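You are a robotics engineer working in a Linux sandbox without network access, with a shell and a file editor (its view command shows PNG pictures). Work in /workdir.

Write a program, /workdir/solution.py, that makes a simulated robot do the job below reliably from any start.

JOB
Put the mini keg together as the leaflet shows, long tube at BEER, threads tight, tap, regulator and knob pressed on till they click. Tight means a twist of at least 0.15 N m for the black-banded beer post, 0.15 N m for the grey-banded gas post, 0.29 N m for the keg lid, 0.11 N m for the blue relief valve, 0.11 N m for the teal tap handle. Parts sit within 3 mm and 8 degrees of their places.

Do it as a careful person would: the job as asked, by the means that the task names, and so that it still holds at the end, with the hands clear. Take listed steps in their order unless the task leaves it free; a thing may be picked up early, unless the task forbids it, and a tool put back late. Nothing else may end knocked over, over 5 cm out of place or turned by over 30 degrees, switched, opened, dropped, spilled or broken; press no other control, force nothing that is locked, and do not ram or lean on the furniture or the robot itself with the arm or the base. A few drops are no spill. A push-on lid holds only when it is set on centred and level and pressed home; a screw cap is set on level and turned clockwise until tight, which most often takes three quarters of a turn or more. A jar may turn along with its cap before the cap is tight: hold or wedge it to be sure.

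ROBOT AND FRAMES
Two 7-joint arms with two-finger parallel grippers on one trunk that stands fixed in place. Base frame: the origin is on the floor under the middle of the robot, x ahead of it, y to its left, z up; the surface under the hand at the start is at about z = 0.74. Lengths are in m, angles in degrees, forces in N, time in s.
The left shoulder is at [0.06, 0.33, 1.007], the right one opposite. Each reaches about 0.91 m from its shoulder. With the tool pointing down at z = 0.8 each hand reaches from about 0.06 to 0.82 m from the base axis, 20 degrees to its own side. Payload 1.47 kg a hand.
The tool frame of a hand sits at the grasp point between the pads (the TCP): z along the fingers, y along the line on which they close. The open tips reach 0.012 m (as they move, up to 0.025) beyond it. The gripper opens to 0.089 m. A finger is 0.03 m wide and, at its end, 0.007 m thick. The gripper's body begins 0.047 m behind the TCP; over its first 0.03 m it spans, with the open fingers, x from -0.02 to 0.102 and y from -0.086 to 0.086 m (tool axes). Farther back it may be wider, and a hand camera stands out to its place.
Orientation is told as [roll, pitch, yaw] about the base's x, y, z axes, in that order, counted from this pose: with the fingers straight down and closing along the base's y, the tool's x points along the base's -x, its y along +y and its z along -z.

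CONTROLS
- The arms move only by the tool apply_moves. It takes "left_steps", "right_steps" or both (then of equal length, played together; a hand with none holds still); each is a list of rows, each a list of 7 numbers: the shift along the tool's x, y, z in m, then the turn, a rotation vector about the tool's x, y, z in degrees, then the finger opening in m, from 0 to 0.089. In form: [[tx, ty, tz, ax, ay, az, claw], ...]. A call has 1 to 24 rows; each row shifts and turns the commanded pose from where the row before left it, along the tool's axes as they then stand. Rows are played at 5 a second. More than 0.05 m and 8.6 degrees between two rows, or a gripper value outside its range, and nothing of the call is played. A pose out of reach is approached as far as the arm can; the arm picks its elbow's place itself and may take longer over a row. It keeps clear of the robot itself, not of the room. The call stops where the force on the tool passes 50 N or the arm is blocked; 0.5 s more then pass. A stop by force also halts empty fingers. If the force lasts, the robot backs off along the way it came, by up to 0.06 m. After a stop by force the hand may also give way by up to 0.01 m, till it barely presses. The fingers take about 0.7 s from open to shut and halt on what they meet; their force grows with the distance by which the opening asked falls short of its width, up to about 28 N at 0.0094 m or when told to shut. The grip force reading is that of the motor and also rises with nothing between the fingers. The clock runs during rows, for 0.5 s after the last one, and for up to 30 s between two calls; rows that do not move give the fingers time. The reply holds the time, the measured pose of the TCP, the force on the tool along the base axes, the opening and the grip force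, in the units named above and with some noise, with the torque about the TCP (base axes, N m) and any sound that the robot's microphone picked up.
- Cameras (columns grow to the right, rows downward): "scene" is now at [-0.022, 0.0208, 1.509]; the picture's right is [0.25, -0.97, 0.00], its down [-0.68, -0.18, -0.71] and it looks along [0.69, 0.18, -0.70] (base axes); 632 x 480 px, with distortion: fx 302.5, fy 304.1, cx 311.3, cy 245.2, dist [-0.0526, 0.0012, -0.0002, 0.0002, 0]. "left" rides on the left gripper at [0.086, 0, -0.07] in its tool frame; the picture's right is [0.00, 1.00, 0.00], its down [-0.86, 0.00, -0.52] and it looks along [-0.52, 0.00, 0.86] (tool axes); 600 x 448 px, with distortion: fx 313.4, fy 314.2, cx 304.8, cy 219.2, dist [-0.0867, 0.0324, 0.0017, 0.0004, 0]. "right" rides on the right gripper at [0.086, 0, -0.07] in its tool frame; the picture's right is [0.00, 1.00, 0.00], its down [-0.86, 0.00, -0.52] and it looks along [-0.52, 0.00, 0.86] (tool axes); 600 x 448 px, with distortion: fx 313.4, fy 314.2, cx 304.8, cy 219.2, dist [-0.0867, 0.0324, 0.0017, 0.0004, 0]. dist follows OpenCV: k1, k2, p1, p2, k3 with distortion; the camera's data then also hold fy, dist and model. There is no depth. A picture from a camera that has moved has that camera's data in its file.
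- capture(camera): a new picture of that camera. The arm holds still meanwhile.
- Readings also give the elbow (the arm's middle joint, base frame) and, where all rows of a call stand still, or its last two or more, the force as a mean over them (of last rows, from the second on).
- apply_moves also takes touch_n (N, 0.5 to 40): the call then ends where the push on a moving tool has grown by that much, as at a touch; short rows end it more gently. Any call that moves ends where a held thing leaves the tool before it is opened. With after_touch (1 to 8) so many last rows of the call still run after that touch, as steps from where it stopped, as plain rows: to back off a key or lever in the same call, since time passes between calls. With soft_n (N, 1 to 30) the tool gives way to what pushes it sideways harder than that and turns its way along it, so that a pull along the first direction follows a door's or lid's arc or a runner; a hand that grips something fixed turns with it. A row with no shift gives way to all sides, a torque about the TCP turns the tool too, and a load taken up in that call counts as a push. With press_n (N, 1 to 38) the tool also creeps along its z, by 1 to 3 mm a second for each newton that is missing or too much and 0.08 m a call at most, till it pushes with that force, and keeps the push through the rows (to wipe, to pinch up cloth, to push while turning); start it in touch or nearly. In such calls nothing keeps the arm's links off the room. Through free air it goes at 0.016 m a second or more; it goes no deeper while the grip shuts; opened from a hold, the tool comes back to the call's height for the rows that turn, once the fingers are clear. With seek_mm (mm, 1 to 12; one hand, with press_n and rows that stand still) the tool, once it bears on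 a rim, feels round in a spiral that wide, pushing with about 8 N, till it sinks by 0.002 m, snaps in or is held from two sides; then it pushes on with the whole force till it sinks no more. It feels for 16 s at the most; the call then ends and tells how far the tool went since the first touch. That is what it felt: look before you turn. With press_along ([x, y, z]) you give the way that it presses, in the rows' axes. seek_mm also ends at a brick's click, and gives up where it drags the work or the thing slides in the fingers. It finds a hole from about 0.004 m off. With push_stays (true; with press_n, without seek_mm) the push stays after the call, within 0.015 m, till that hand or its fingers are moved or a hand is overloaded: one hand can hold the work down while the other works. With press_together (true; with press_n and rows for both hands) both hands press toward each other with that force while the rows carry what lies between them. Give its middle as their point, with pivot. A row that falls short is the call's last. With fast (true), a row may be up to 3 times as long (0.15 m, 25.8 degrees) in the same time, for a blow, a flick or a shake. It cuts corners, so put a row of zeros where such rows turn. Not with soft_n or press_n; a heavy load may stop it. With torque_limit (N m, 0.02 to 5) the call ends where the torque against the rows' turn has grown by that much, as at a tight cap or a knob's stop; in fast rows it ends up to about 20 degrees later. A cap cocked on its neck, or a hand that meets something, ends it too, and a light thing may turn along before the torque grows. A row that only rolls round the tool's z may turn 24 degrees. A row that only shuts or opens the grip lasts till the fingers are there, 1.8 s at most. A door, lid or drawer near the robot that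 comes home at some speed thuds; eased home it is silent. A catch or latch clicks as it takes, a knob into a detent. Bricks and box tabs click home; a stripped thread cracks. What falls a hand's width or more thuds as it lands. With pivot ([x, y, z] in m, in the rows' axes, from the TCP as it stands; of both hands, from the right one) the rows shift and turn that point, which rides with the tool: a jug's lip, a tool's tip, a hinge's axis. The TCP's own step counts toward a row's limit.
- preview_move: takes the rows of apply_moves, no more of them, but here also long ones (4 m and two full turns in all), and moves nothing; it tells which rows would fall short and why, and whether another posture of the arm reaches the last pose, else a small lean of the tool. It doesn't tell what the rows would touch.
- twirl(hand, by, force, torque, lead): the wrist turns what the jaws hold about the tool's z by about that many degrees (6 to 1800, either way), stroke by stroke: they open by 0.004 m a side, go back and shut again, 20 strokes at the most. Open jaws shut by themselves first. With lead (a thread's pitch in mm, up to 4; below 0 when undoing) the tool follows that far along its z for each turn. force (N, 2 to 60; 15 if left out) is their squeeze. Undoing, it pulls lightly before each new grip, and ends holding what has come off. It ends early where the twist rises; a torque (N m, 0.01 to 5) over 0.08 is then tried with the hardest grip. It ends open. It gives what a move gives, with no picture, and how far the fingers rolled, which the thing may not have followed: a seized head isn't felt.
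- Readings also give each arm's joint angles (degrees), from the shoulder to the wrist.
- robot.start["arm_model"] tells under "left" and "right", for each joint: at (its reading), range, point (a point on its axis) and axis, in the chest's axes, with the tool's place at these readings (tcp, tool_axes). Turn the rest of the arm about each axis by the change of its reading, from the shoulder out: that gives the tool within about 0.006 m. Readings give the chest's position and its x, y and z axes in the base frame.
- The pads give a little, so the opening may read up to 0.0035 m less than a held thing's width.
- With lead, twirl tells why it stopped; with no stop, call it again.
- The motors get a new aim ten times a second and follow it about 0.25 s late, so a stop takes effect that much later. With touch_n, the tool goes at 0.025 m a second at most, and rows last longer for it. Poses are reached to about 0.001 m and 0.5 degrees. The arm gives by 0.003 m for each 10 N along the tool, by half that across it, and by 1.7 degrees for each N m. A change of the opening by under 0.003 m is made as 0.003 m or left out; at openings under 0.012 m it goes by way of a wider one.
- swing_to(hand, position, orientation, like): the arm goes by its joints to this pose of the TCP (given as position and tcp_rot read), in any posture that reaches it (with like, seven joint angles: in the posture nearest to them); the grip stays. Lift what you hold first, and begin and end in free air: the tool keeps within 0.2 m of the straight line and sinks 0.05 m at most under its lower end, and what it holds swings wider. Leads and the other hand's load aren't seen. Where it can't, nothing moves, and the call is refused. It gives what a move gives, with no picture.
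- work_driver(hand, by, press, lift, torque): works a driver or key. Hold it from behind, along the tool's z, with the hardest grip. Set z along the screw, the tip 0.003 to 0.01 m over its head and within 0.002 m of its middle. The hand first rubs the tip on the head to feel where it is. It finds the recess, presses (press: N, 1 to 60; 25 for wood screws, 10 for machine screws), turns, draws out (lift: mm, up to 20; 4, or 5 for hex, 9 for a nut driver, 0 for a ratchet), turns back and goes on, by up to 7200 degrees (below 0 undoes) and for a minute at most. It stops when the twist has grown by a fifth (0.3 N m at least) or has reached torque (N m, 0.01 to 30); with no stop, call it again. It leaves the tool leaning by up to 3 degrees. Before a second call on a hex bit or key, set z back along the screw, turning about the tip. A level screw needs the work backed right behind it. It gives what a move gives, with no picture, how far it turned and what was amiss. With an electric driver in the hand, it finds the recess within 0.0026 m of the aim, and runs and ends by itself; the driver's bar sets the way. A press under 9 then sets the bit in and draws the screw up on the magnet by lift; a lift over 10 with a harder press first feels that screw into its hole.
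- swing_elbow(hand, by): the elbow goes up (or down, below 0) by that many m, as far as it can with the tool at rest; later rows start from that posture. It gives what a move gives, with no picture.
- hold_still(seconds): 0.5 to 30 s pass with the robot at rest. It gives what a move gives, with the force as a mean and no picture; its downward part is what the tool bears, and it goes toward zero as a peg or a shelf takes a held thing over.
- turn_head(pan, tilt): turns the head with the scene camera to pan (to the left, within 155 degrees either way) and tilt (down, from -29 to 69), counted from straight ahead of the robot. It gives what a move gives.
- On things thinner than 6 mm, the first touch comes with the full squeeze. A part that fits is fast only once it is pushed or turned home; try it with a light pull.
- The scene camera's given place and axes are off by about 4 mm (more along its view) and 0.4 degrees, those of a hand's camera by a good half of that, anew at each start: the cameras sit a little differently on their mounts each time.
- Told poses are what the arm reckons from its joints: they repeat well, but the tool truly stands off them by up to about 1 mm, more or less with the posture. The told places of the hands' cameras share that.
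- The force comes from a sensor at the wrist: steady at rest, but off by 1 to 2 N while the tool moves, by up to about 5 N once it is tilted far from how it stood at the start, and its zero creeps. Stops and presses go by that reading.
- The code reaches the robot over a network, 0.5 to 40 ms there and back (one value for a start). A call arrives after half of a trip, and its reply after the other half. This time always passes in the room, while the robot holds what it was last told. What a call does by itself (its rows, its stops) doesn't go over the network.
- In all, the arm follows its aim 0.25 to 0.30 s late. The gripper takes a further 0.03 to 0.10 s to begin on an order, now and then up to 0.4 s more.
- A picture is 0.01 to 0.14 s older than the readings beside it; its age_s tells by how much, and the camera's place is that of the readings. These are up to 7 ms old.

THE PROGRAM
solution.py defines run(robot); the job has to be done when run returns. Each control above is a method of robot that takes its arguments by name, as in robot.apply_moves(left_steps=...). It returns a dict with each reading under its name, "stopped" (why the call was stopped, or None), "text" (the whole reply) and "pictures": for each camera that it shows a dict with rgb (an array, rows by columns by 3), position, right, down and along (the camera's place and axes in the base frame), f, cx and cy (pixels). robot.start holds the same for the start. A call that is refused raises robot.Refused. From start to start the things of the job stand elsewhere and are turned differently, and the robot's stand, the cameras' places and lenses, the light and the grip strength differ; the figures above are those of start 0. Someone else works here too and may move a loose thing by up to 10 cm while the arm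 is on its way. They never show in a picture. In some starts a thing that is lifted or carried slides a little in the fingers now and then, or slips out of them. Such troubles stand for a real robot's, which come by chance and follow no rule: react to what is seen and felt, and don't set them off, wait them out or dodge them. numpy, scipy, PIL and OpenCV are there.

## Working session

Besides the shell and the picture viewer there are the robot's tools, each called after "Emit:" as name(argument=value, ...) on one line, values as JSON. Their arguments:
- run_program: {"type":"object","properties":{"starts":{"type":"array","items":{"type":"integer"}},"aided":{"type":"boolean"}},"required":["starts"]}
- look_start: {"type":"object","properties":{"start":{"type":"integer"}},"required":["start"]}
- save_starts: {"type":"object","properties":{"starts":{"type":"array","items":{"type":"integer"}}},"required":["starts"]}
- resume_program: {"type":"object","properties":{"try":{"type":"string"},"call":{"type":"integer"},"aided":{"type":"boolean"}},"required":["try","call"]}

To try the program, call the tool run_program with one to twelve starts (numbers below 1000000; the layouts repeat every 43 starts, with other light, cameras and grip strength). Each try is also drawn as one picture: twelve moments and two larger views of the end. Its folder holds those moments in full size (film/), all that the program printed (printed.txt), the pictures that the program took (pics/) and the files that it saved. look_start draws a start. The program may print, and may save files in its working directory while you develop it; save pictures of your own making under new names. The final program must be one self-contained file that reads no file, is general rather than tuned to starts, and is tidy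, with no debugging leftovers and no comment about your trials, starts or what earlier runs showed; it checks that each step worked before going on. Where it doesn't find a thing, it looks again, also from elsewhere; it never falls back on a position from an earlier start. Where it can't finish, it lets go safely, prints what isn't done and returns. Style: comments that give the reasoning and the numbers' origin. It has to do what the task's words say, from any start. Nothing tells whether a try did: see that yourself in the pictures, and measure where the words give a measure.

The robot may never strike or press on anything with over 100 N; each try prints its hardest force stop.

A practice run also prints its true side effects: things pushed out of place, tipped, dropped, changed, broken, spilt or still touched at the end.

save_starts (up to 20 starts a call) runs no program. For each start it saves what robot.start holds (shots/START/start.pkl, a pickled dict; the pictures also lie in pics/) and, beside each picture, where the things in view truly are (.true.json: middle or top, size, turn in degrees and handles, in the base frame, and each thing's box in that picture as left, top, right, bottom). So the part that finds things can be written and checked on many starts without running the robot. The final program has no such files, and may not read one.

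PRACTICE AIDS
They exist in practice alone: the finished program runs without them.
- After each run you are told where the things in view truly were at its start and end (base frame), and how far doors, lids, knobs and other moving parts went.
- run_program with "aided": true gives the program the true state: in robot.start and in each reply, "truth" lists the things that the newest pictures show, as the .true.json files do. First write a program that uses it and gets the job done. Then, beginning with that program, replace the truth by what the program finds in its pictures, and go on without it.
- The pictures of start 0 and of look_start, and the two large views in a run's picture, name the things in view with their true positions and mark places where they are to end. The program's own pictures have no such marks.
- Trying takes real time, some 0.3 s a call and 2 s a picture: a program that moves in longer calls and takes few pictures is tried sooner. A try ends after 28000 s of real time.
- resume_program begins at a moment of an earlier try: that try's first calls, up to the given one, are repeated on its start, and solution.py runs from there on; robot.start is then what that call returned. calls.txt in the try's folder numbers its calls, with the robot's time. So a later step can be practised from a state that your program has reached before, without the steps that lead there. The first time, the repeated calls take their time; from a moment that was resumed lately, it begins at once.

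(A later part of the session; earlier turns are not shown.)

Emit:
run_program(starts=[132,134,135,136,137,138,139,140,141,142,143,144], aided=true)

```text
start 132: the program ran to its end; ended at 552 s after 315 calls; force stops 0; side effects: none; picture: runs/047_start132/film.png
truly, at the start (base frame, m): long dip tube middle [0.517, 0.354, 0.82], turned -70.0 degrees; poppet middle [0.55, 0.263, 0.772], turned -70.0 degrees; short dip tube middle [0.603, 0.435, 0.759], turned 154.0 degrees; poppet middle [0.566, 0.218, 0.772], turned -70.0 degrees; lid gasket middle [0.385, 0.221, 0.743], turned -34.0 degrees; black-banded beer post middle [0.394, 0.078, 0.76], turned 176.0 degrees; black beer tap middle [0.702, -0.032, 0.772], turned 29.0 degrees; grey-banded gas post middle [0.766, 0.401, 0.76], turned -159.0 degrees; grey gas regulator middle [0.708, -0.261, 0.772], turned 10.0 degrees; keg lid middle [0.565, -0.129, 0.749], turned -72.0 degrees; blue relief valve middle [0.409, -0.206, 0.75], turned -14.0 degrees; teal tap handle middle [0.664, -0.103, 0.767], turned -63.0 degrees; yellow pressure knob middle [0.363, -0.165, 0.747], turned -70.0 degrees; mini keg middle [0.55, 0.05, 0.843], turned -90.0 degrees; tube stand middle [0.541, 0.286, 0.754], turned -70.0 degrees; valve rest middle [0.52, -0.22, 0.745], turned -90.0 degrees
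truly, at the end (base frame, m): long dip tube middle [0.551, -0.018, 0.844], turned -83.0 degrees; poppet middle [0.551, -0.017, 0.921], turned -70.0 degrees; short dip tube middle [0.55, 0.118, 0.897], turned 139.0 degrees; poppet middle [0.517, 0.048, 0.766], turned -54.0 degrees; lid gasket middle [0.385, 0.221, 0.743], turned -34.0 degrees; black-banded beer post middle [0.394, 0.078, 0.76], turned 176.0 degrees; black beer tap middle [0.702, -0.032, 0.772], turned 29.0 degrees; grey-banded gas post middle [0.766, 0.401, 0.76], turned -159.0 degrees; grey gas regulator middle [0.708, -0.261, 0.772], turned 10.0 degrees; keg lid middle [0.565, -0.129, 0.749], turned -72.0 degrees; blue relief valve middle [0.409, -0.206, 0.75], turned -14.0 degrees; teal tap handle middle [0.664, -0.103, 0.767], turned -63.0 degrees; yellow pressure knob middle [0.363, -0.165, 0.747], turned -70.0 degrees; mini keg middle [0.55, 0.05, 0.843], turned -90.0 degrees; knurled bonnet middle [0.41, -0.55, 0.75], turned 90.0 degrees; tube stand middle [0.541, 0.286, 0.754], turned -70.0 degrees
t141 poppet: the poppet slipped out
t240 poppet: it was not found
t313 poppet: it was not found
t391 poppet: it was not found
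t470 poppet: it was not found
t545 poppet: it was not found
dev stop
real 913 cpu 181 mem 291

start 134: the program ran to its end; ended at 832 s after 464 calls; force stops 0; side effects: none; picture: runs/047_start134/film.png
truly, at the start (base frame, m): long dip tube middle [0.633, 0.296, 0.82], turned -91.0 degrees; poppet middle [0.631, 0.2, 0.772], turned -91.0 degrees; short dip tube middle [0.782, 0.148, 0.759], turned -72.0 degrees; poppet middle [0.631, 0.152, 0.772], turned -91.0 degrees; lid gasket middle [0.382, 0.082, 0.743], turned 19.0 degrees; black-banded beer post middle [0.45, 0.269, 0.76], turned 0.0 degrees; black beer tap middle [0.573, -0.216, 0.772], turned -36.0 degrees; grey-banded gas post middle [0.538, 0.143, 0.76], turned -162.0 degrees; grey gas regulator middle [0.593, -0.403, 0.772], turned -170.0 degrees; keg lid middle [0.442, -0.256, 0.749], turned 92.0 degrees; blue relief valve middle [0.418, -0.15, 0.75], turned -47.0 degrees; teal tap handle middle [0.346, -0.142, 0.767], turned -172.0 degrees; yellow pressure knob middle [0.415, -0.385, 0.747], turned 43.0 degrees; mini keg middle [0.55, -0.05, 0.843], turned -90.0 degrees; valve rest middle [0.52, -0.32, 0.745], turned -90.0 degrees; tube stand middle [0.632, 0.224, 0.754], turned -91.0 degrees
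truly, at the end (base frame, m): poppet middle [0.551, 0.018, 0.921], turned -92.0 degrees; lid gasket middle [0.55, -0.05, 0.903], turned 69.0 degrees; black-banded beer post middle [0.55, -0.118, 0.92], turned 79.0 degrees; black beer tap middle [0.534, -0.119, 0.959], turned -85.0 degrees; grey-banded gas post middle [0.551, 0.018, 0.92], turned -127.0 degrees; grey gas regulator middle [0.546, 0.018, 0.958], turned -89.0 degrees; keg lid middle [0.55, -0.05, 0.915], turned 109.0 degrees; blue relief valve middle [0.55, -0.05, 0.929], turned -155.0 degrees; teal tap handle middle [0.55, -0.118, 1.006], turned -160.0 degrees; yellow pressure knob middle [0.551, 0.018, 0.986], turned 37.0 degrees; blue hose plug middle [0.361, 0.549, 0.748], turned 0.0 degrees; blue hose plug middle [0.429, 0.549, 0.748], turned 0.0 degrees; knurled bonnet middle [0.41, -0.65, 0.75], turned 90.0 degrees; worn washer middle [0.41, -0.55, 0.744], turned -90.0 degrees; red hose plug middle [0.476, 0.549, 0.748], turned 0.0 degrees; blue gas hose middle [0.395, 0.459, 0.744]
t556 tap: the tap slipped out
t601 tap: it has shifted in the fingers
t626 LYING tap [0.539, -0.182, 0.75] 99 found
real 1342 cpu 78 mem 233

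start 135: the program ran to its end; ended at 812 s after 467 calls; force stops 0; side effects: none; picture: runs/047_start135/film.png
truly, at the start (base frame, m): long dip tube middle [0.539, 0.307, 0.82], turned -87.0 degrees; poppet middle [0.544, 0.211, 0.772], turned -87.0 degrees; short dip tube middle [0.692, 0.247, 0.759], turned 64.0 degrees; poppet middle [0.546, 0.163, 0.772], turned -87.0 degrees; lid gasket middle [0.623, 0.404, 0.743], turned -72.0 degrees; black-banded beer post middle [0.431, 0.2, 0.76], turned -57.0 degrees; black beer tap middle [0.465, -0.156, 0.772], turned 144.0 degrees; grey-banded gas post middle [0.469, 0.346, 0.76], turned -79.0 degrees; grey gas regulator middle [0.575, -0.29, 0.772], turned 1.0 degrees; keg lid middle [0.658, -0.21, 0.749], turned 1.0 degrees; blue relief valve middle [0.556, -0.166, 0.75], turned 55.0 degrees; teal tap handle middle [0.737, -0.248, 0.767], turned -173.0 degrees; yellow pressure knob middle [0.381, -0.235, 0.747], turned 34.0 degrees; mini keg middle [0.55, 0.0, 0.843], turned -90.0 degrees; tube stand middle [0.542, 0.235, 0.754], turned -87.0 degrees; valve rest middle [0.52, -0.27, 0.745], turned -90.0 degrees
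truly, at the end (base frame, m): lid gasket middle [0.549, 0.0, 0.903], turned -74.0 degrees; black-banded beer post middle [0.55, -0.067, 0.92], turned -35.0 degrees; black beer tap middle [0.534, -0.067, 0.959], turned -91.0 degrees; grey-banded gas post middle [0.55, 0.069, 0.92], turned -63.0 degrees; grey gas regulator middle [0.545, 0.069, 0.958], turned -91.0 degrees; keg lid middle [0.55, 0.001, 0.915], turned 24.0 degrees; blue relief valve middle [0.55, 0.001, 0.929], turned 177.0 degrees; teal tap handle middle [0.55, -0.067, 1.006], turned -102.0 degrees; yellow pressure knob middle [0.55, 0.069, 0.986], turned 157.0 degrees; blue hose plug middle [0.361, 0.598, 0.748], turned 0.0 degrees; knurled bonnet middle [0.41, -0.6, 0.75], turned 90.0 degrees; blue hose plug middle [0.429, 0.598, 0.748], turned 0.0 degrees; blue gas hose middle [0.395, 0.509, 0.744]; worn washer middle [0.41, -0.5, 0.744], turned -90.0 degrees; red hose plug middle [0.476, 0.598, 0.748], turned 0.0 degrees; new washer middle [0.51, -0.5, 0.756], turned -90.0 degrees
t220 gas post: it is no longer where it was
t266 gas post: the gas post slipped out
real 1352 cpu 92 mem 233

start 136: the program ran to its end; ended at 781 s after 425 calls; force stops 0; side effects: none; picture: runs/047_start136/film.png
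truly, at the start (base frame, m): long dip tube middle [0.608, 0.312, 0.82], turned -112.0 degrees; poppet middle [0.572, 0.223, 0.772], turned -112.0 degrees; short dip tube middle [0.746, 0.245, 0.759], turned -14.0 degrees; poppet middle [0.554, 0.178, 0.772], turned -112.0 degrees; lid gasket middle [0.408, 0.244, 0.743], turned 100.0 degrees; black-banded beer post middle [0.718, 0.168, 0.76], turned 13.0 degrees; black beer tap middle [0.602, -0.221, 0.772], turned -137.0 degrees; grey-banded gas post middle [0.724, -0.035, 0.76], turned 176.0 degrees; grey gas regulator middle [0.435, -0.338, 0.772], turned -64.0 degrees; keg lid middle [0.392, -0.045, 0.749], turned -154.0 degrees; blue relief valve middle [0.626, -0.138, 0.75], turned -86.0 degrees; teal tap handle middle [0.367, -0.119, 0.767], turned 157.0 degrees; yellow pressure knob middle [0.399, -0.216, 0.747], turned -66.0 degrees; mini keg middle [0.55, 0.0, 0.843], turned -90.0 degrees; tube stand middle [0.581, 0.245, 0.754], turned -112.0 degrees; valve rest middle [0.52, -0.27, 0.745], turned -90.0 degrees
truly, at the end (base frame, m): poppet middle [0.525, -0.055, 0.921], turned -122.0 degrees; poppet middle [0.544, 0.079, 0.921], turned -121.0 degrees; lid gasket middle [0.534, 0.013, 0.903], turned 143.0 degrees; black-banded beer post middle [0.524, -0.055, 0.92], turned -119.0 degrees; black beer tap middle [0.508, -0.053, 0.959], turned -96.0 degrees; grey-banded gas post middle [0.543, 0.08, 0.92], turned -112.0 degrees; grey gas regulator middle [0.539, 0.08, 0.958], turned -101.0 degrees; keg lid middle [0.534, 0.012, 0.915], turned 34.0 degrees; blue relief valve middle [0.534, 0.012, 0.929], turned -74.0 degrees; teal tap handle middle [0.524, -0.055, 1.006], turned 151.0 degrees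; yellow pressure knob middle [0.543, 0.08, 0.986], turned 49.0 degrees; blue hose plug middle [0.361, 0.599, 0.748], turned 0.0 degrees; knurled bonnet middle [0.41, -0.6, 0.75], turned 90.0 degrees; blue hose plug middle [0.429, 0.599, 0.748], turned 0.0 degrees; blue gas hose middle [0.395, 0.509, 0.744]; worn washer middle [0.41, -0.5, 0.744], turned -90.0 degrees
t186 no plan gas post [ 0.173 -0.036  0.74 ]
real 1335 cpu 70 mem 233

start 137: the program ran to its end; ended at 871 s after 478 calls; force stops 0; side effects: none; picture: runs/047_start137/film.png
truly, at the start (base frame, m): long dip tube middle [0.68, 0.285, 0.82], turned -114.0 degrees; poppet middle [0.641, 0.198, 0.772], turned -114.0 degrees; short dip tube middle [0.75, 0.286, 0.759], turned -159.0 degrees; poppet middle [0.621, 0.154, 0.772], turned -114.0 degrees; lid gasket middle [0.717, 0.391, 0.743], turned 166.0 degrees; black-banded beer post middle [0.745, -0.084, 0.76], turned -144.0 degrees; black beer tap middle [0.703, -0.214, 0.772], turned 81.0 degrees; grey-banded gas post middle [0.539, 0.263, 0.76], turned -13.0 degrees; grey gas regulator middle [0.764, -0.312, 0.772], turned -28.0 degrees; keg lid middle [0.487, -0.19, 0.749], turned 175.0 degrees; blue relief valve middle [0.467, 0.017, 0.75], turned 26.0 degrees; teal tap handle middle [0.414, -0.159, 0.767], turned 111.0 degrees; yellow pressure knob middle [0.486, -0.256, 0.747], turned -32.0 degrees; valve rest middle [0.57, -0.27, 0.745], turned -90.0 degrees; mini keg middle [0.6, 0.0, 0.843], turned -90.0 degrees; worn washer middle [0.46, -0.5, 0.744], turned -90.0 degrees
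truly, at the end (base frame, m): poppet middle [0.586, -0.094, 0.921], turned -106.0 degrees; lid gasket middle [0.584, -0.026, 0.903], turned 167.0 degrees; black-banded beer post middle [0.585, -0.094, 0.92], turned -132.0 degrees; black beer tap middle [0.569, -0.095, 0.959], turned -88.0 degrees; grey-banded gas post middle [0.584, 0.042, 0.92], turned 14.0 degrees; grey gas regulator middle [0.579, 0.042, 0.958], turned -90.0 degrees; keg lid middle [0.585, -0.026, 0.915], turned 123.0 degrees; blue relief valve middle [0.585, -0.026, 0.929], turned 50.0 degrees; teal tap handle middle [0.585, -0.094, 1.006], turned 109.0 degrees; yellow pressure knob middle [0.584, 0.042, 0.986], turned -114.0 degrees; blue hose plug middle [0.411, 0.599, 0.748], turned 0.0 degrees; knurled bonnet middle [0.46, -0.6, 0.75], turned 90.0 degrees; blue gas hose middle [0.445, 0.509, 0.744]; blue hose plug middle [0.479, 0.599, 0.748], turned 0.0 degrees; worn washer middle [0.46, -0.5, 0.744], turned -90.0 degrees; red hose plug middle [0.526, 0.599, 0.748], turned 0.0 degrees
t289 beer post: it is no longer where it was
t316 no plan beer post [0.169 0.    0.74 ]
t343 no plan beer post [0.176 0.023 0.74 ]
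t363 no plan beer post [0.175 0.025 0.74 ]
t384 no plan beer post [0.176 0.024 0.74 ]
t406 no plan beer post [0.176 0.025 0.74 ]
real 1402 cpu 93 mem 233

start 138: the program ran to its end; ended at 944 s after 566 calls; force stops 0; side effects: mk knob on the floor; picture: runs/047_start138/film.png
truly, at the start (base frame, m): long dip tube middle [0.726, 0.241, 0.82], turned -87.0 degrees; poppet middle [0.731, 0.145, 0.772], turned -87.0 degrees; short dip tube middle [0.696, 0.124, 0.759], turned 158.0 degrees; poppet middle [0.733, 0.097, 0.772], turned -87.0 degrees; lid gasket middle [0.604, 0.139, 0.743], turned 144.0 degrees; black-banded beer post middle [0.53, 0.067, 0.76], turned -15.0 degrees; black beer tap middle [0.686, -0.255, 0.772], turned -85.0 degrees; grey-banded gas post middle [0.515, -0.075, 0.76], turned -161.0 degrees; grey gas regulator middle [0.772, -0.374, 0.772], turned 5.0 degrees; keg lid middle [0.573, -0.285, 0.749], turned 93.0 degrees; blue relief valve middle [0.777, 0.03, 0.75], turned -13.0 degrees; teal tap handle middle [0.507, -0.402, 0.767], turned -61.0 degrees; yellow pressure knob middle [0.564, -0.412, 0.747], turned 88.0 degrees; blue hose plug middle [0.461, 0.499, 0.748], turned 0.0 degrees; blue hose plug middle [0.529, 0.499, 0.748], turned 0.0 degrees; blue gas hose middle [0.495, 0.409, 0.744]
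truly, at the end (base frame, m): lid gasket middle [0.653, -0.092, 0.903], turned 42.0 degrees; black-banded beer post middle [0.652, -0.161, 0.92], turned 12.0 degrees; black beer tap middle [0.636, -0.161, 0.959], turned -90.0 degrees; grey-banded gas post middle [0.654, -0.025, 0.92], turned 147.0 degrees; grey gas regulator middle [0.649, -0.025, 0.958], turned -90.0 degrees; keg lid middle [0.653, -0.093, 0.915], turned 108.0 degrees; blue relief valve middle [0.653, -0.093, 0.929], turned 63.0 degrees; teal tap handle middle [0.652, -0.161, 1.006], turned -49.0 degrees; yellow pressure knob middle [0.423, -0.874, 0.007], turned -3.0 degrees; mini keg middle [0.653, -0.093, 0.843], turned -91.0 degrees; blue hose plug middle [0.461, 0.499, 0.748], turned 0.0 degrees; leaflet middle [0.963, -0.191, 0.973], turned -84.0 degrees; valve rest middle [0.62, -0.37, 0.745], turned -90.0 degrees; tube stand middle [0.73, 0.169, 0.754], turned -87.0 degrees; blue hose plug middle [0.529, 0.499, 0.748], turned 0.0 degrees; blue gas hose middle [0.495, 0.409, 0.744]
t588 regulator: it is no longer where it was
t726 knob: the knob slipped out
t751 LYING knob [0.423, -0.874, 0.007] 180 MISSED
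t775 LYING knob [0.423, -0.874, 0.007] 180 MISSED
t778 knob: it was not found
t806 LYING knob [0.423, -0.874, 0.007] 180 MISSED
t827 LYING knob [0.423, -0.874, 0.007] 180 MISSED
t830 knob: it was not found
t859 LYING knob [0.423, -0.874, 0.007] 180 MISSED
t881 LYING knob [0.423, -0.874, 0.007] 180 MISSED
t884 knob: it was not found
t913 LYING knob [0.423, -0.874, 0.007] 180 MISSED
t934 LYING knob [0.423, -0.874, 0.007] 180 MISSED
t937 knob: it was not found
dev stop
real 1513 cpu 98 mem 285

start 139: the program ran to its end; ended at 802 s after 434 calls; force stops 0; side effects: none; picture: runs/047_start139/film.png
truly, at the start (base frame, m): long dip tube middle [0.665, 0.341, 0.82], turned -87.0 degrees; poppet middle [0.67, 0.246, 0.772], turned -87.0 degrees; short dip tube middle [0.713, 0.133, 0.759], turned -67.0 degrees; poppet middle [0.672, 0.198, 0.772], turned -87.0 degrees; lid gasket middle [0.444, 0.218, 0.743], turned -75.0 degrees; black-banded beer post middle [0.443, 0.327, 0.76], turned 31.0 degrees; black beer tap middle [0.707, -0.106, 0.772], turned -166.0 degrees; grey-banded gas post middle [0.592, 0.276, 0.76], turned 30.0 degrees; grey gas regulator middle [0.709, -0.201, 0.772], turned 141.0 degrees; keg lid middle [0.372, 0.052, 0.749], turned 160.0 degrees; teal tap handle middle [0.522, -0.274, 0.767], turned 59.0 degrees; yellow pressure knob middle [0.367, -0.272, 0.747], turned -74.0 degrees; mini keg middle [0.55, 0.05, 0.843], turned -90.0 degrees; valve rest middle [0.52, -0.22, 0.745], turned -90.0 degrees; tube stand middle [0.668, 0.27, 0.754], turned -87.0 degrees
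truly, at the end (base frame, m): poppet middle [0.531, 0.114, 0.921], turned -90.0 degrees; lid gasket middle [0.53, 0.048, 0.903], turned -75.0 degrees; black-banded beer post middle [0.528, -0.021, 0.92], turned 53.0 degrees; black beer tap middle [0.512, -0.021, 0.959], turned -90.0 degrees; grey-banded gas post middle [0.531, 0.115, 0.92], turned 132.0 degrees; grey gas regulator middle [0.527, 0.115, 0.958], turned -93.0 degrees; keg lid middle [0.53, 0.047, 0.915], turned 86.0 degrees; blue relief valve middle [0.53, 0.047, 0.929], turned 138.0 degrees; teal tap handle middle [0.528, -0.021, 1.006], turned 71.0 degrees; yellow pressure knob middle [0.531, 0.115, 0.986], turned -154.0 degrees; knurled bonnet middle [0.41, -0.55, 0.75], turned 90.0 degrees; blue hose plug middle [0.361, 0.648, 0.748], turned 0.0 degrees; blue gas hose middle [0.395, 0.559, 0.744]; blue hose plug middle [0.429, 0.648, 0.748], turned 0.0 degrees; red hose plug middle [0.476, 0.648, 0.748], turned 0.0 degrees; worn washer middle [0.41, -0.45, 0.744], turned -90.0 degrees
t424 no plan valve [ 0.171 -0.034  0.74 ]
t556 tap: the tap slipped out
t581 LYING tap [0.664, -0.088, 0.75] 99 found
real 1254 cpu 80 mem 233

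start 140: the program ran to its end; ended at 1075 s after 643 calls; force stops 0; side effects: none; picture: runs/047_start140/film.png
truly, at the start (base frame, m): long dip tube middle [0.733, 0.426, 0.82], turned -92.0 degrees; short dip tube middle [0.691, 0.23, 0.759], turned -124.0 degrees; lid gasket middle [0.473, 0.409, 0.743], turned -120.0 degrees; black-banded beer post middle [0.582, 0.335, 0.76], turned -144.0 degrees; black beer tap middle [0.722, -0.079, 0.772], turned 71.0 degrees; grey-banded gas post middle [0.548, 0.255, 0.76], turned -123.0 degrees; grey gas regulator middle [0.791, -0.17, 0.772], turned 1.0 degrees; keg lid middle [0.872, -0.21, 0.749], turned -14.0 degrees; blue relief valve middle [0.445, 0.046, 0.75], turned 141.0 degrees; teal tap handle middle [0.472, -0.132, 0.767], turned -146.0 degrees; yellow pressure knob middle [0.473, -0.255, 0.747], turned 136.0 degrees; valve rest middle [0.62, -0.17, 0.745], turned -90.0 degrees; blue hose plug middle [0.461, 0.699, 0.748], turned 0.0 degrees; blue gas hose middle [0.495, 0.609, 0.744]; blue hose plug middle [0.529, 0.699, 0.748], turned 0.0 degrees; worn washer middle [0.51, -0.4, 0.744], turned -90.0 degrees
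truly, at the end (base frame, m): lid gasket middle [0.648, 0.098, 0.903], turned -119.0 degrees; black-banded beer post middle [0.645, 0.03, 0.92], turned -133.0 degrees; black beer tap middle [0.629, 0.03, 0.959], turned -89.0 degrees; grey-banded gas post middle [0.65, 0.166, 0.92], turned -109.0 degrees; grey gas regulator middle [0.646, 0.166, 0.958], turned -87.0 degrees; keg lid middle [0.648, 0.098, 0.915], turned 63.0 degrees; blue relief valve middle [0.648, 0.098, 0.929], turned -174.0 degrees; teal tap handle middle [0.645, 0.03, 1.006], turned -38.0 degrees; yellow pressure knob middle [0.441, -0.111, 0.753], turned 93.0 degrees; mini keg middle [0.648, 0.098, 0.843], turned -92.0 degrees; leaflet middle [0.953, 0.122, 0.973], turned -82.0 degrees; valve rest middle [0.62, -0.17, 0.745], turned -90.0 degrees; knurled bonnet middle [0.51, -0.5, 0.75], turned 90.0 degrees; tube stand middle [0.73, 0.354, 0.754], turned -92.0 degrees; leaflet riser middle [0.954, 0.123, 0.79], turned -82.0 degrees; worn washer middle [0.51, -0.4, 0.744], turned -90.0 degrees
t568 tap: the tap slipped out
t612 tap: the tap slipped out
t636 LYING tap [0.835, -0.064, 0.75] 99 found
t686 LYING tap [0.499, -0.02, 0.75] 98 found
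t721 tap: it is no longer where it was
t829 regulator: the regulator slipped out
t854 LYING regulator [0.601, -0.027, 0.754] 93 found
t1071 knob: the knob slipped out
dev stop
real 1706 cpu 113 mem 291

start 141: the program ran to its end; ended at 925 s after 487 calls; force stops 0; side effects: none; picture: runs/047_start141/film.png
truly, at the start (base frame, m): long dip tube middle [0.561, 0.327, 0.82], turned -57.0 degrees; poppet middle [0.612, 0.246, 0.772], turned -57.0 degrees; short dip tube middle [0.692, 0.088, 0.759], turned -67.0 degrees; poppet middle [0.638, 0.206, 0.772], turned -57.0 degrees; lid gasket middle [0.382, 0.193, 0.743], turned 114.0 degrees; black-banded beer post middle [0.372, 0.01, 0.76], turned 3.0 degrees; black beer tap middle [0.723, -0.231, 0.772], turned 117.0 degrees; grey-banded gas post middle [0.411, 0.065, 0.76], turned 129.0 degrees; grey gas regulator middle [0.704, -0.343, 0.772], turned 65.0 degrees; keg lid middle [0.38, -0.106, 0.749], turned -93.0 degrees; blue relief valve middle [0.591, -0.216, 0.75], turned -135.0 degrees; teal tap handle middle [0.464, -0.255, 0.767], turned 51.0 degrees; yellow pressure knob middle [0.512, -0.189, 0.747], turned -176.0 degrees; mini keg middle [0.55, 0.0, 0.843], turned -90.0 degrees; valve rest middle [0.52, -0.27, 0.745], turned -90.0 degrees; tube stand middle [0.599, 0.266, 0.754], turned -57.0 degrees
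truly, at the end (base frame, m): lid gasket middle [0.551, -0.002, 0.903], turned 22.0 degrees; black-banded beer post middle [0.55, -0.07, 0.92], turned 51.0 degrees; black beer tap middle [0.534, -0.069, 0.959], turned -94.0 degrees; grey-banded gas post middle [0.554, 0.066, 0.92], turned -11.0 degrees; grey gas regulator middle [0.549, 0.066, 0.958], turned -92.0 degrees; keg lid middle [0.552, -0.002, 0.915], turned -116.0 degrees; blue relief valve middle [0.552, -0.002, 0.929], turned -128.0 degrees; teal tap handle middle [0.55, -0.07, 1.006], turned 112.0 degrees; yellow pressure knob middle [0.554, 0.066, 0.986], turned 167.0 degrees; blue hose plug middle [0.361, 0.598, 0.748], turned 0.0 degrees; knurled bonnet middle [0.41, -0.6, 0.75], turned 90.0 degrees; blue hose plug middle [0.429, 0.598, 0.748], turned 0.0 degrees; blue gas hose middle [0.395, 0.509, 0.744]; worn washer middle [0.41, -0.5, 0.744], turned -90.0 degrees; red hose plug middle [0.476, 0.598, 0.748], turned 0.0 degrees; new washer middle [0.51, -0.5, 0.756], turned -90.0 degrees
t756 handle: it would not go on
t796 LYING handle [0.464, -0.272, 0.752] 86 found
real 1483 cpu 71 mem 233

start 142: the program ran to its end; ended at 1033 s after 593 calls; force stops 0; side effects: none; picture: runs/047_start142/film.png
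truly, at the start (base frame, m): long dip tube middle [0.634, 0.339, 0.82], turned -83.0 degrees; poppet middle [0.645, 0.244, 0.772], turned -83.0 degrees; short dip tube middle [0.768, 0.207, 0.759], turned -12.0 degrees; poppet middle [0.651, 0.196, 0.772], turned -83.0 degrees; lid gasket middle [0.468, -0.107, 0.743], turned 24.0 degrees; black-banded beer post middle [0.464, 0.253, 0.76], turned 95.0 degrees; black beer tap middle [0.761, -0.069, 0.772], turned -107.0 degrees; grey-banded gas post middle [0.572, 0.35, 0.76], turned -1.0 degrees; grey gas regulator middle [0.636, -0.167, 0.772], turned -63.0 degrees; keg lid middle [0.757, 0.009, 0.749], turned -92.0 degrees; blue relief valve middle [0.694, -0.122, 0.75], turned 98.0 degrees; teal tap handle middle [0.445, 0.09, 0.767], turned 25.0 degrees; yellow pressure knob middle [0.429, -0.207, 0.747], turned 122.0 degrees; valve rest middle [0.57, -0.22, 0.745], turned -90.0 degrees; mini keg middle [0.6, 0.05, 0.843], turned -90.0 degrees; worn washer middle [0.46, -0.45, 0.744], turned -90.0 degrees
truly, at the end (base frame, m): poppet middle [0.565, 0.137, 0.921], turned -79.0 degrees; poppet middle [0.572, 0.002, 0.921], turned 130.0 degrees; lid gasket middle [0.569, 0.07, 0.903], turned 25.0 degrees; black-banded beer post middle [0.572, 0.002, 0.92], turned 135.0 degrees; black beer tap middle [0.556, 0.001, 0.959], turned -87.0 degrees; grey-banded gas post middle [0.565, 0.138, 0.92], turned 108.0 degrees; grey gas regulator middle [0.56, 0.137, 0.958], turned -85.0 degrees; keg lid middle [0.568, 0.07, 0.915], turned -57.0 degrees; blue relief valve middle [0.568, 0.07, 0.929], turned 111.0 degrees; teal tap handle middle [0.572, 0.002, 1.006], turned 169.0 degrees; yellow pressure knob middle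 [0.565, 0.138, 0.986], turned 38.0 degrees; blue hose plug middle [0.411, 0.649, 0.748], turned 0.0 degrees; knurled bonnet middle [0.46, -0.55, 0.75], turned 90.0 degrees; blue gas hose middle [0.445, 0.559, 0.744]; blue hose plug middle [0.479, 0.649, 0.748], turned 0.0 degrees; worn washer middle [0.46, -0.45, 0.744], turned -90.0 degrees
t348 no plan lid [ 0.156 -0.041  0.74 ]
t348 lid: no hand gets at it
t422 no plan lid [0.07  0.018 0.929]
t456 no plan lid [0.054 0.028 0.929]
t456 lid: no hand gets at it
t526 no plan lid [ 0.071 -0.026  0.929]
t577 no plan lid [ 0.083 -0.052  0.929]
t603 lid: it could not be fetched
t670 no plan lid [ 0.127 -0.028  0.74 ]
real 1719 cpu 166 mem 294

start 143: the program ran to its end; ended at 678 s after 362 calls; force stops 0; side effects: none; picture: runs/047_start143/film.png
truly, at the start (base frame, m): long dip tube middle [0.588, 0.328, 0.82], turned -83.0 degrees; poppet middle [0.598, 0.232, 0.772], turned -83.0 degrees; short dip tube middle [0.692, 0.116, 0.759], turned -83.0 degrees; poppet middle [0.604, 0.184, 0.772], turned -83.0 degrees; lid gasket middle [0.341, 0.116, 0.743], turned -62.0 degrees; black-banded beer post middle [0.717, 0.289, 0.76], turned -95.0 degrees; black beer tap middle [0.637, -0.17, 0.772], turned 125.0 degrees; grey-banded gas post middle [0.479, 0.225, 0.76], turned -138.0 degrees; grey gas regulator middle [0.67, -0.253, 0.772], turned -4.0 degrees; keg lid middle [0.588, -0.286, 0.749], turned -3.0 degrees; blue relief valve middle [0.401, -0.086, 0.75], turned 3.0 degrees; teal tap handle middle [0.521, -0.216, 0.767], turned -141.0 degrees; yellow pressure knob middle [0.411, -0.217, 0.747], turned 26.0 degrees; mini keg middle [0.55, 0.0, 0.843], turned -90.0 degrees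; tube stand middle [0.596, 0.256, 0.754], turned -83.0 degrees; valve rest middle [0.52, -0.27, 0.745], turned -90.0 degrees
truly, at the end (base frame, m): poppet middle [0.551, -0.064, 0.921], turned -83.0 degrees; poppet middle [0.549, 0.07, 0.921], turned -83.0 degrees; lid gasket middle [0.55, 0.002, 0.903], turned -156.0 degrees; black-banded beer post middle [0.55, -0.065, 0.92], turned -102.0 degrees; black beer tap middle [0.534, -0.066, 0.959], turned -87.0 degrees; grey-banded gas post middle [0.549, 0.071, 0.92], turned -110.0 degrees; grey gas regulator middle [0.544, 0.071, 0.958], turned -92.0 degrees; keg lid middle [0.55, 0.003, 0.915], turned 42.0 degrees; blue relief valve middle [0.55, 0.003, 0.929], turned 26.0 degrees; teal tap handle middle [0.55, -0.065, 1.006], turned -132.0 degrees; yellow pressure knob middle [0.549, 0.071, 0.986], turned -30.0 degrees; blue hose plug middle [0.361, 0.598, 0.748], turned 0.0 degrees; knurled bonnet middle [0.41, -0.6, 0.75], turned 90.0 degrees; blue hose plug middle [0.429, 0.598, 0.748], turned 0.0 degrees; blue gas hose middle [0.395, 0.509, 0.744]; worn washer middle [0.41, -0.5, 0.744], turned -90.0 degrees
real 1169 cpu 70 mem 233

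start 144: the program ran to its end; ended at 758 s after 413 calls; force stops 0; side effects: none; picture: runs/047_start144/film.png
truly, at the start (base frame, m): long dip tube middle [0.608, 0.373, 0.82], turned -89.0 degrees; poppet middle [0.609, 0.277, 0.772], turned -89.0 degrees; short dip tube middle [0.694, 0.148, 0.759], turned 174.0 degrees; poppet middle [0.61, 0.229, 0.772], turned -89.0 degrees; lid gasket middle [0.396, 0.005, 0.743], turned -10.0 degrees; black-banded beer post middle [0.605, -0.09, 0.76], turned 0.0 degrees; black beer tap middle [0.543, -0.104, 0.772], turned -173.0 degrees; grey-banded gas post middle [0.533, 0.356, 0.76], turned -22.0 degrees; grey gas regulator middle [0.58, -0.247, 0.772], turned -90.0 degrees; keg lid middle [0.409, -0.3, 0.749], turned 149.0 degrees; blue relief valve middle [0.404, -0.094, 0.75], turned 112.0 degrees; teal tap handle middle [0.624, -0.344, 0.767], turned 22.0 degrees; yellow pressure knob middle [0.398, -0.204, 0.747], turned 81.0 degrees; mini keg middle [0.55, 0.05, 0.843], turned -90.0 degrees; tube stand middle [0.609, 0.301, 0.754], turned -89.0 degrees; valve rest middle [0.52, -0.22, 0.745], turned -90.0 degrees
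truly, at the end (base frame, m): long dip tube middle [0.55, -0.016, 0.844], turned -90.0 degrees; poppet middle [0.552, 0.119, 0.921], turned -90.0 degrees; poppet middle [0.551, -0.016, 0.921], turned -90.0 degrees; lid gasket middle [0.551, 0.052, 0.903], turned -36.0 degrees; black-banded beer post middle [0.55, -0.017, 0.92], turned 97.0 degrees; black beer tap middle [0.534, -0.015, 0.959], turned -96.0 degrees; grey-banded gas post middle [0.551, 0.119, 0.92], turned 72.0 degrees; grey gas regulator middle [0.547, 0.119, 0.958], turned -91.0 degrees; keg lid middle [0.551, 0.051, 0.915], turned -136.0 degrees; blue relief valve middle [0.551, 0.051, 0.929], turned 114.0 degrees; teal tap handle middle [0.55, -0.017, 1.006], turned 26.0 degrees; yellow pressure knob middle [0.551, 0.119, 0.986], turned 5.0 degrees; knurled bonnet middle [0.41, -0.55, 0.75], turned 90.0 degrees; blue hose plug middle [0.361, 0.648, 0.748], turned 0.0 degrees; blue gas hose middle [0.395, 0.559, 0.744]; blue hose plug middle [0.429, 0.648, 0.748], turned 0.0 degrees
t403 NOT HOME gasket [-1.1 -0.3  1. ] 12
real 1264 cpu 72 mem 233
```

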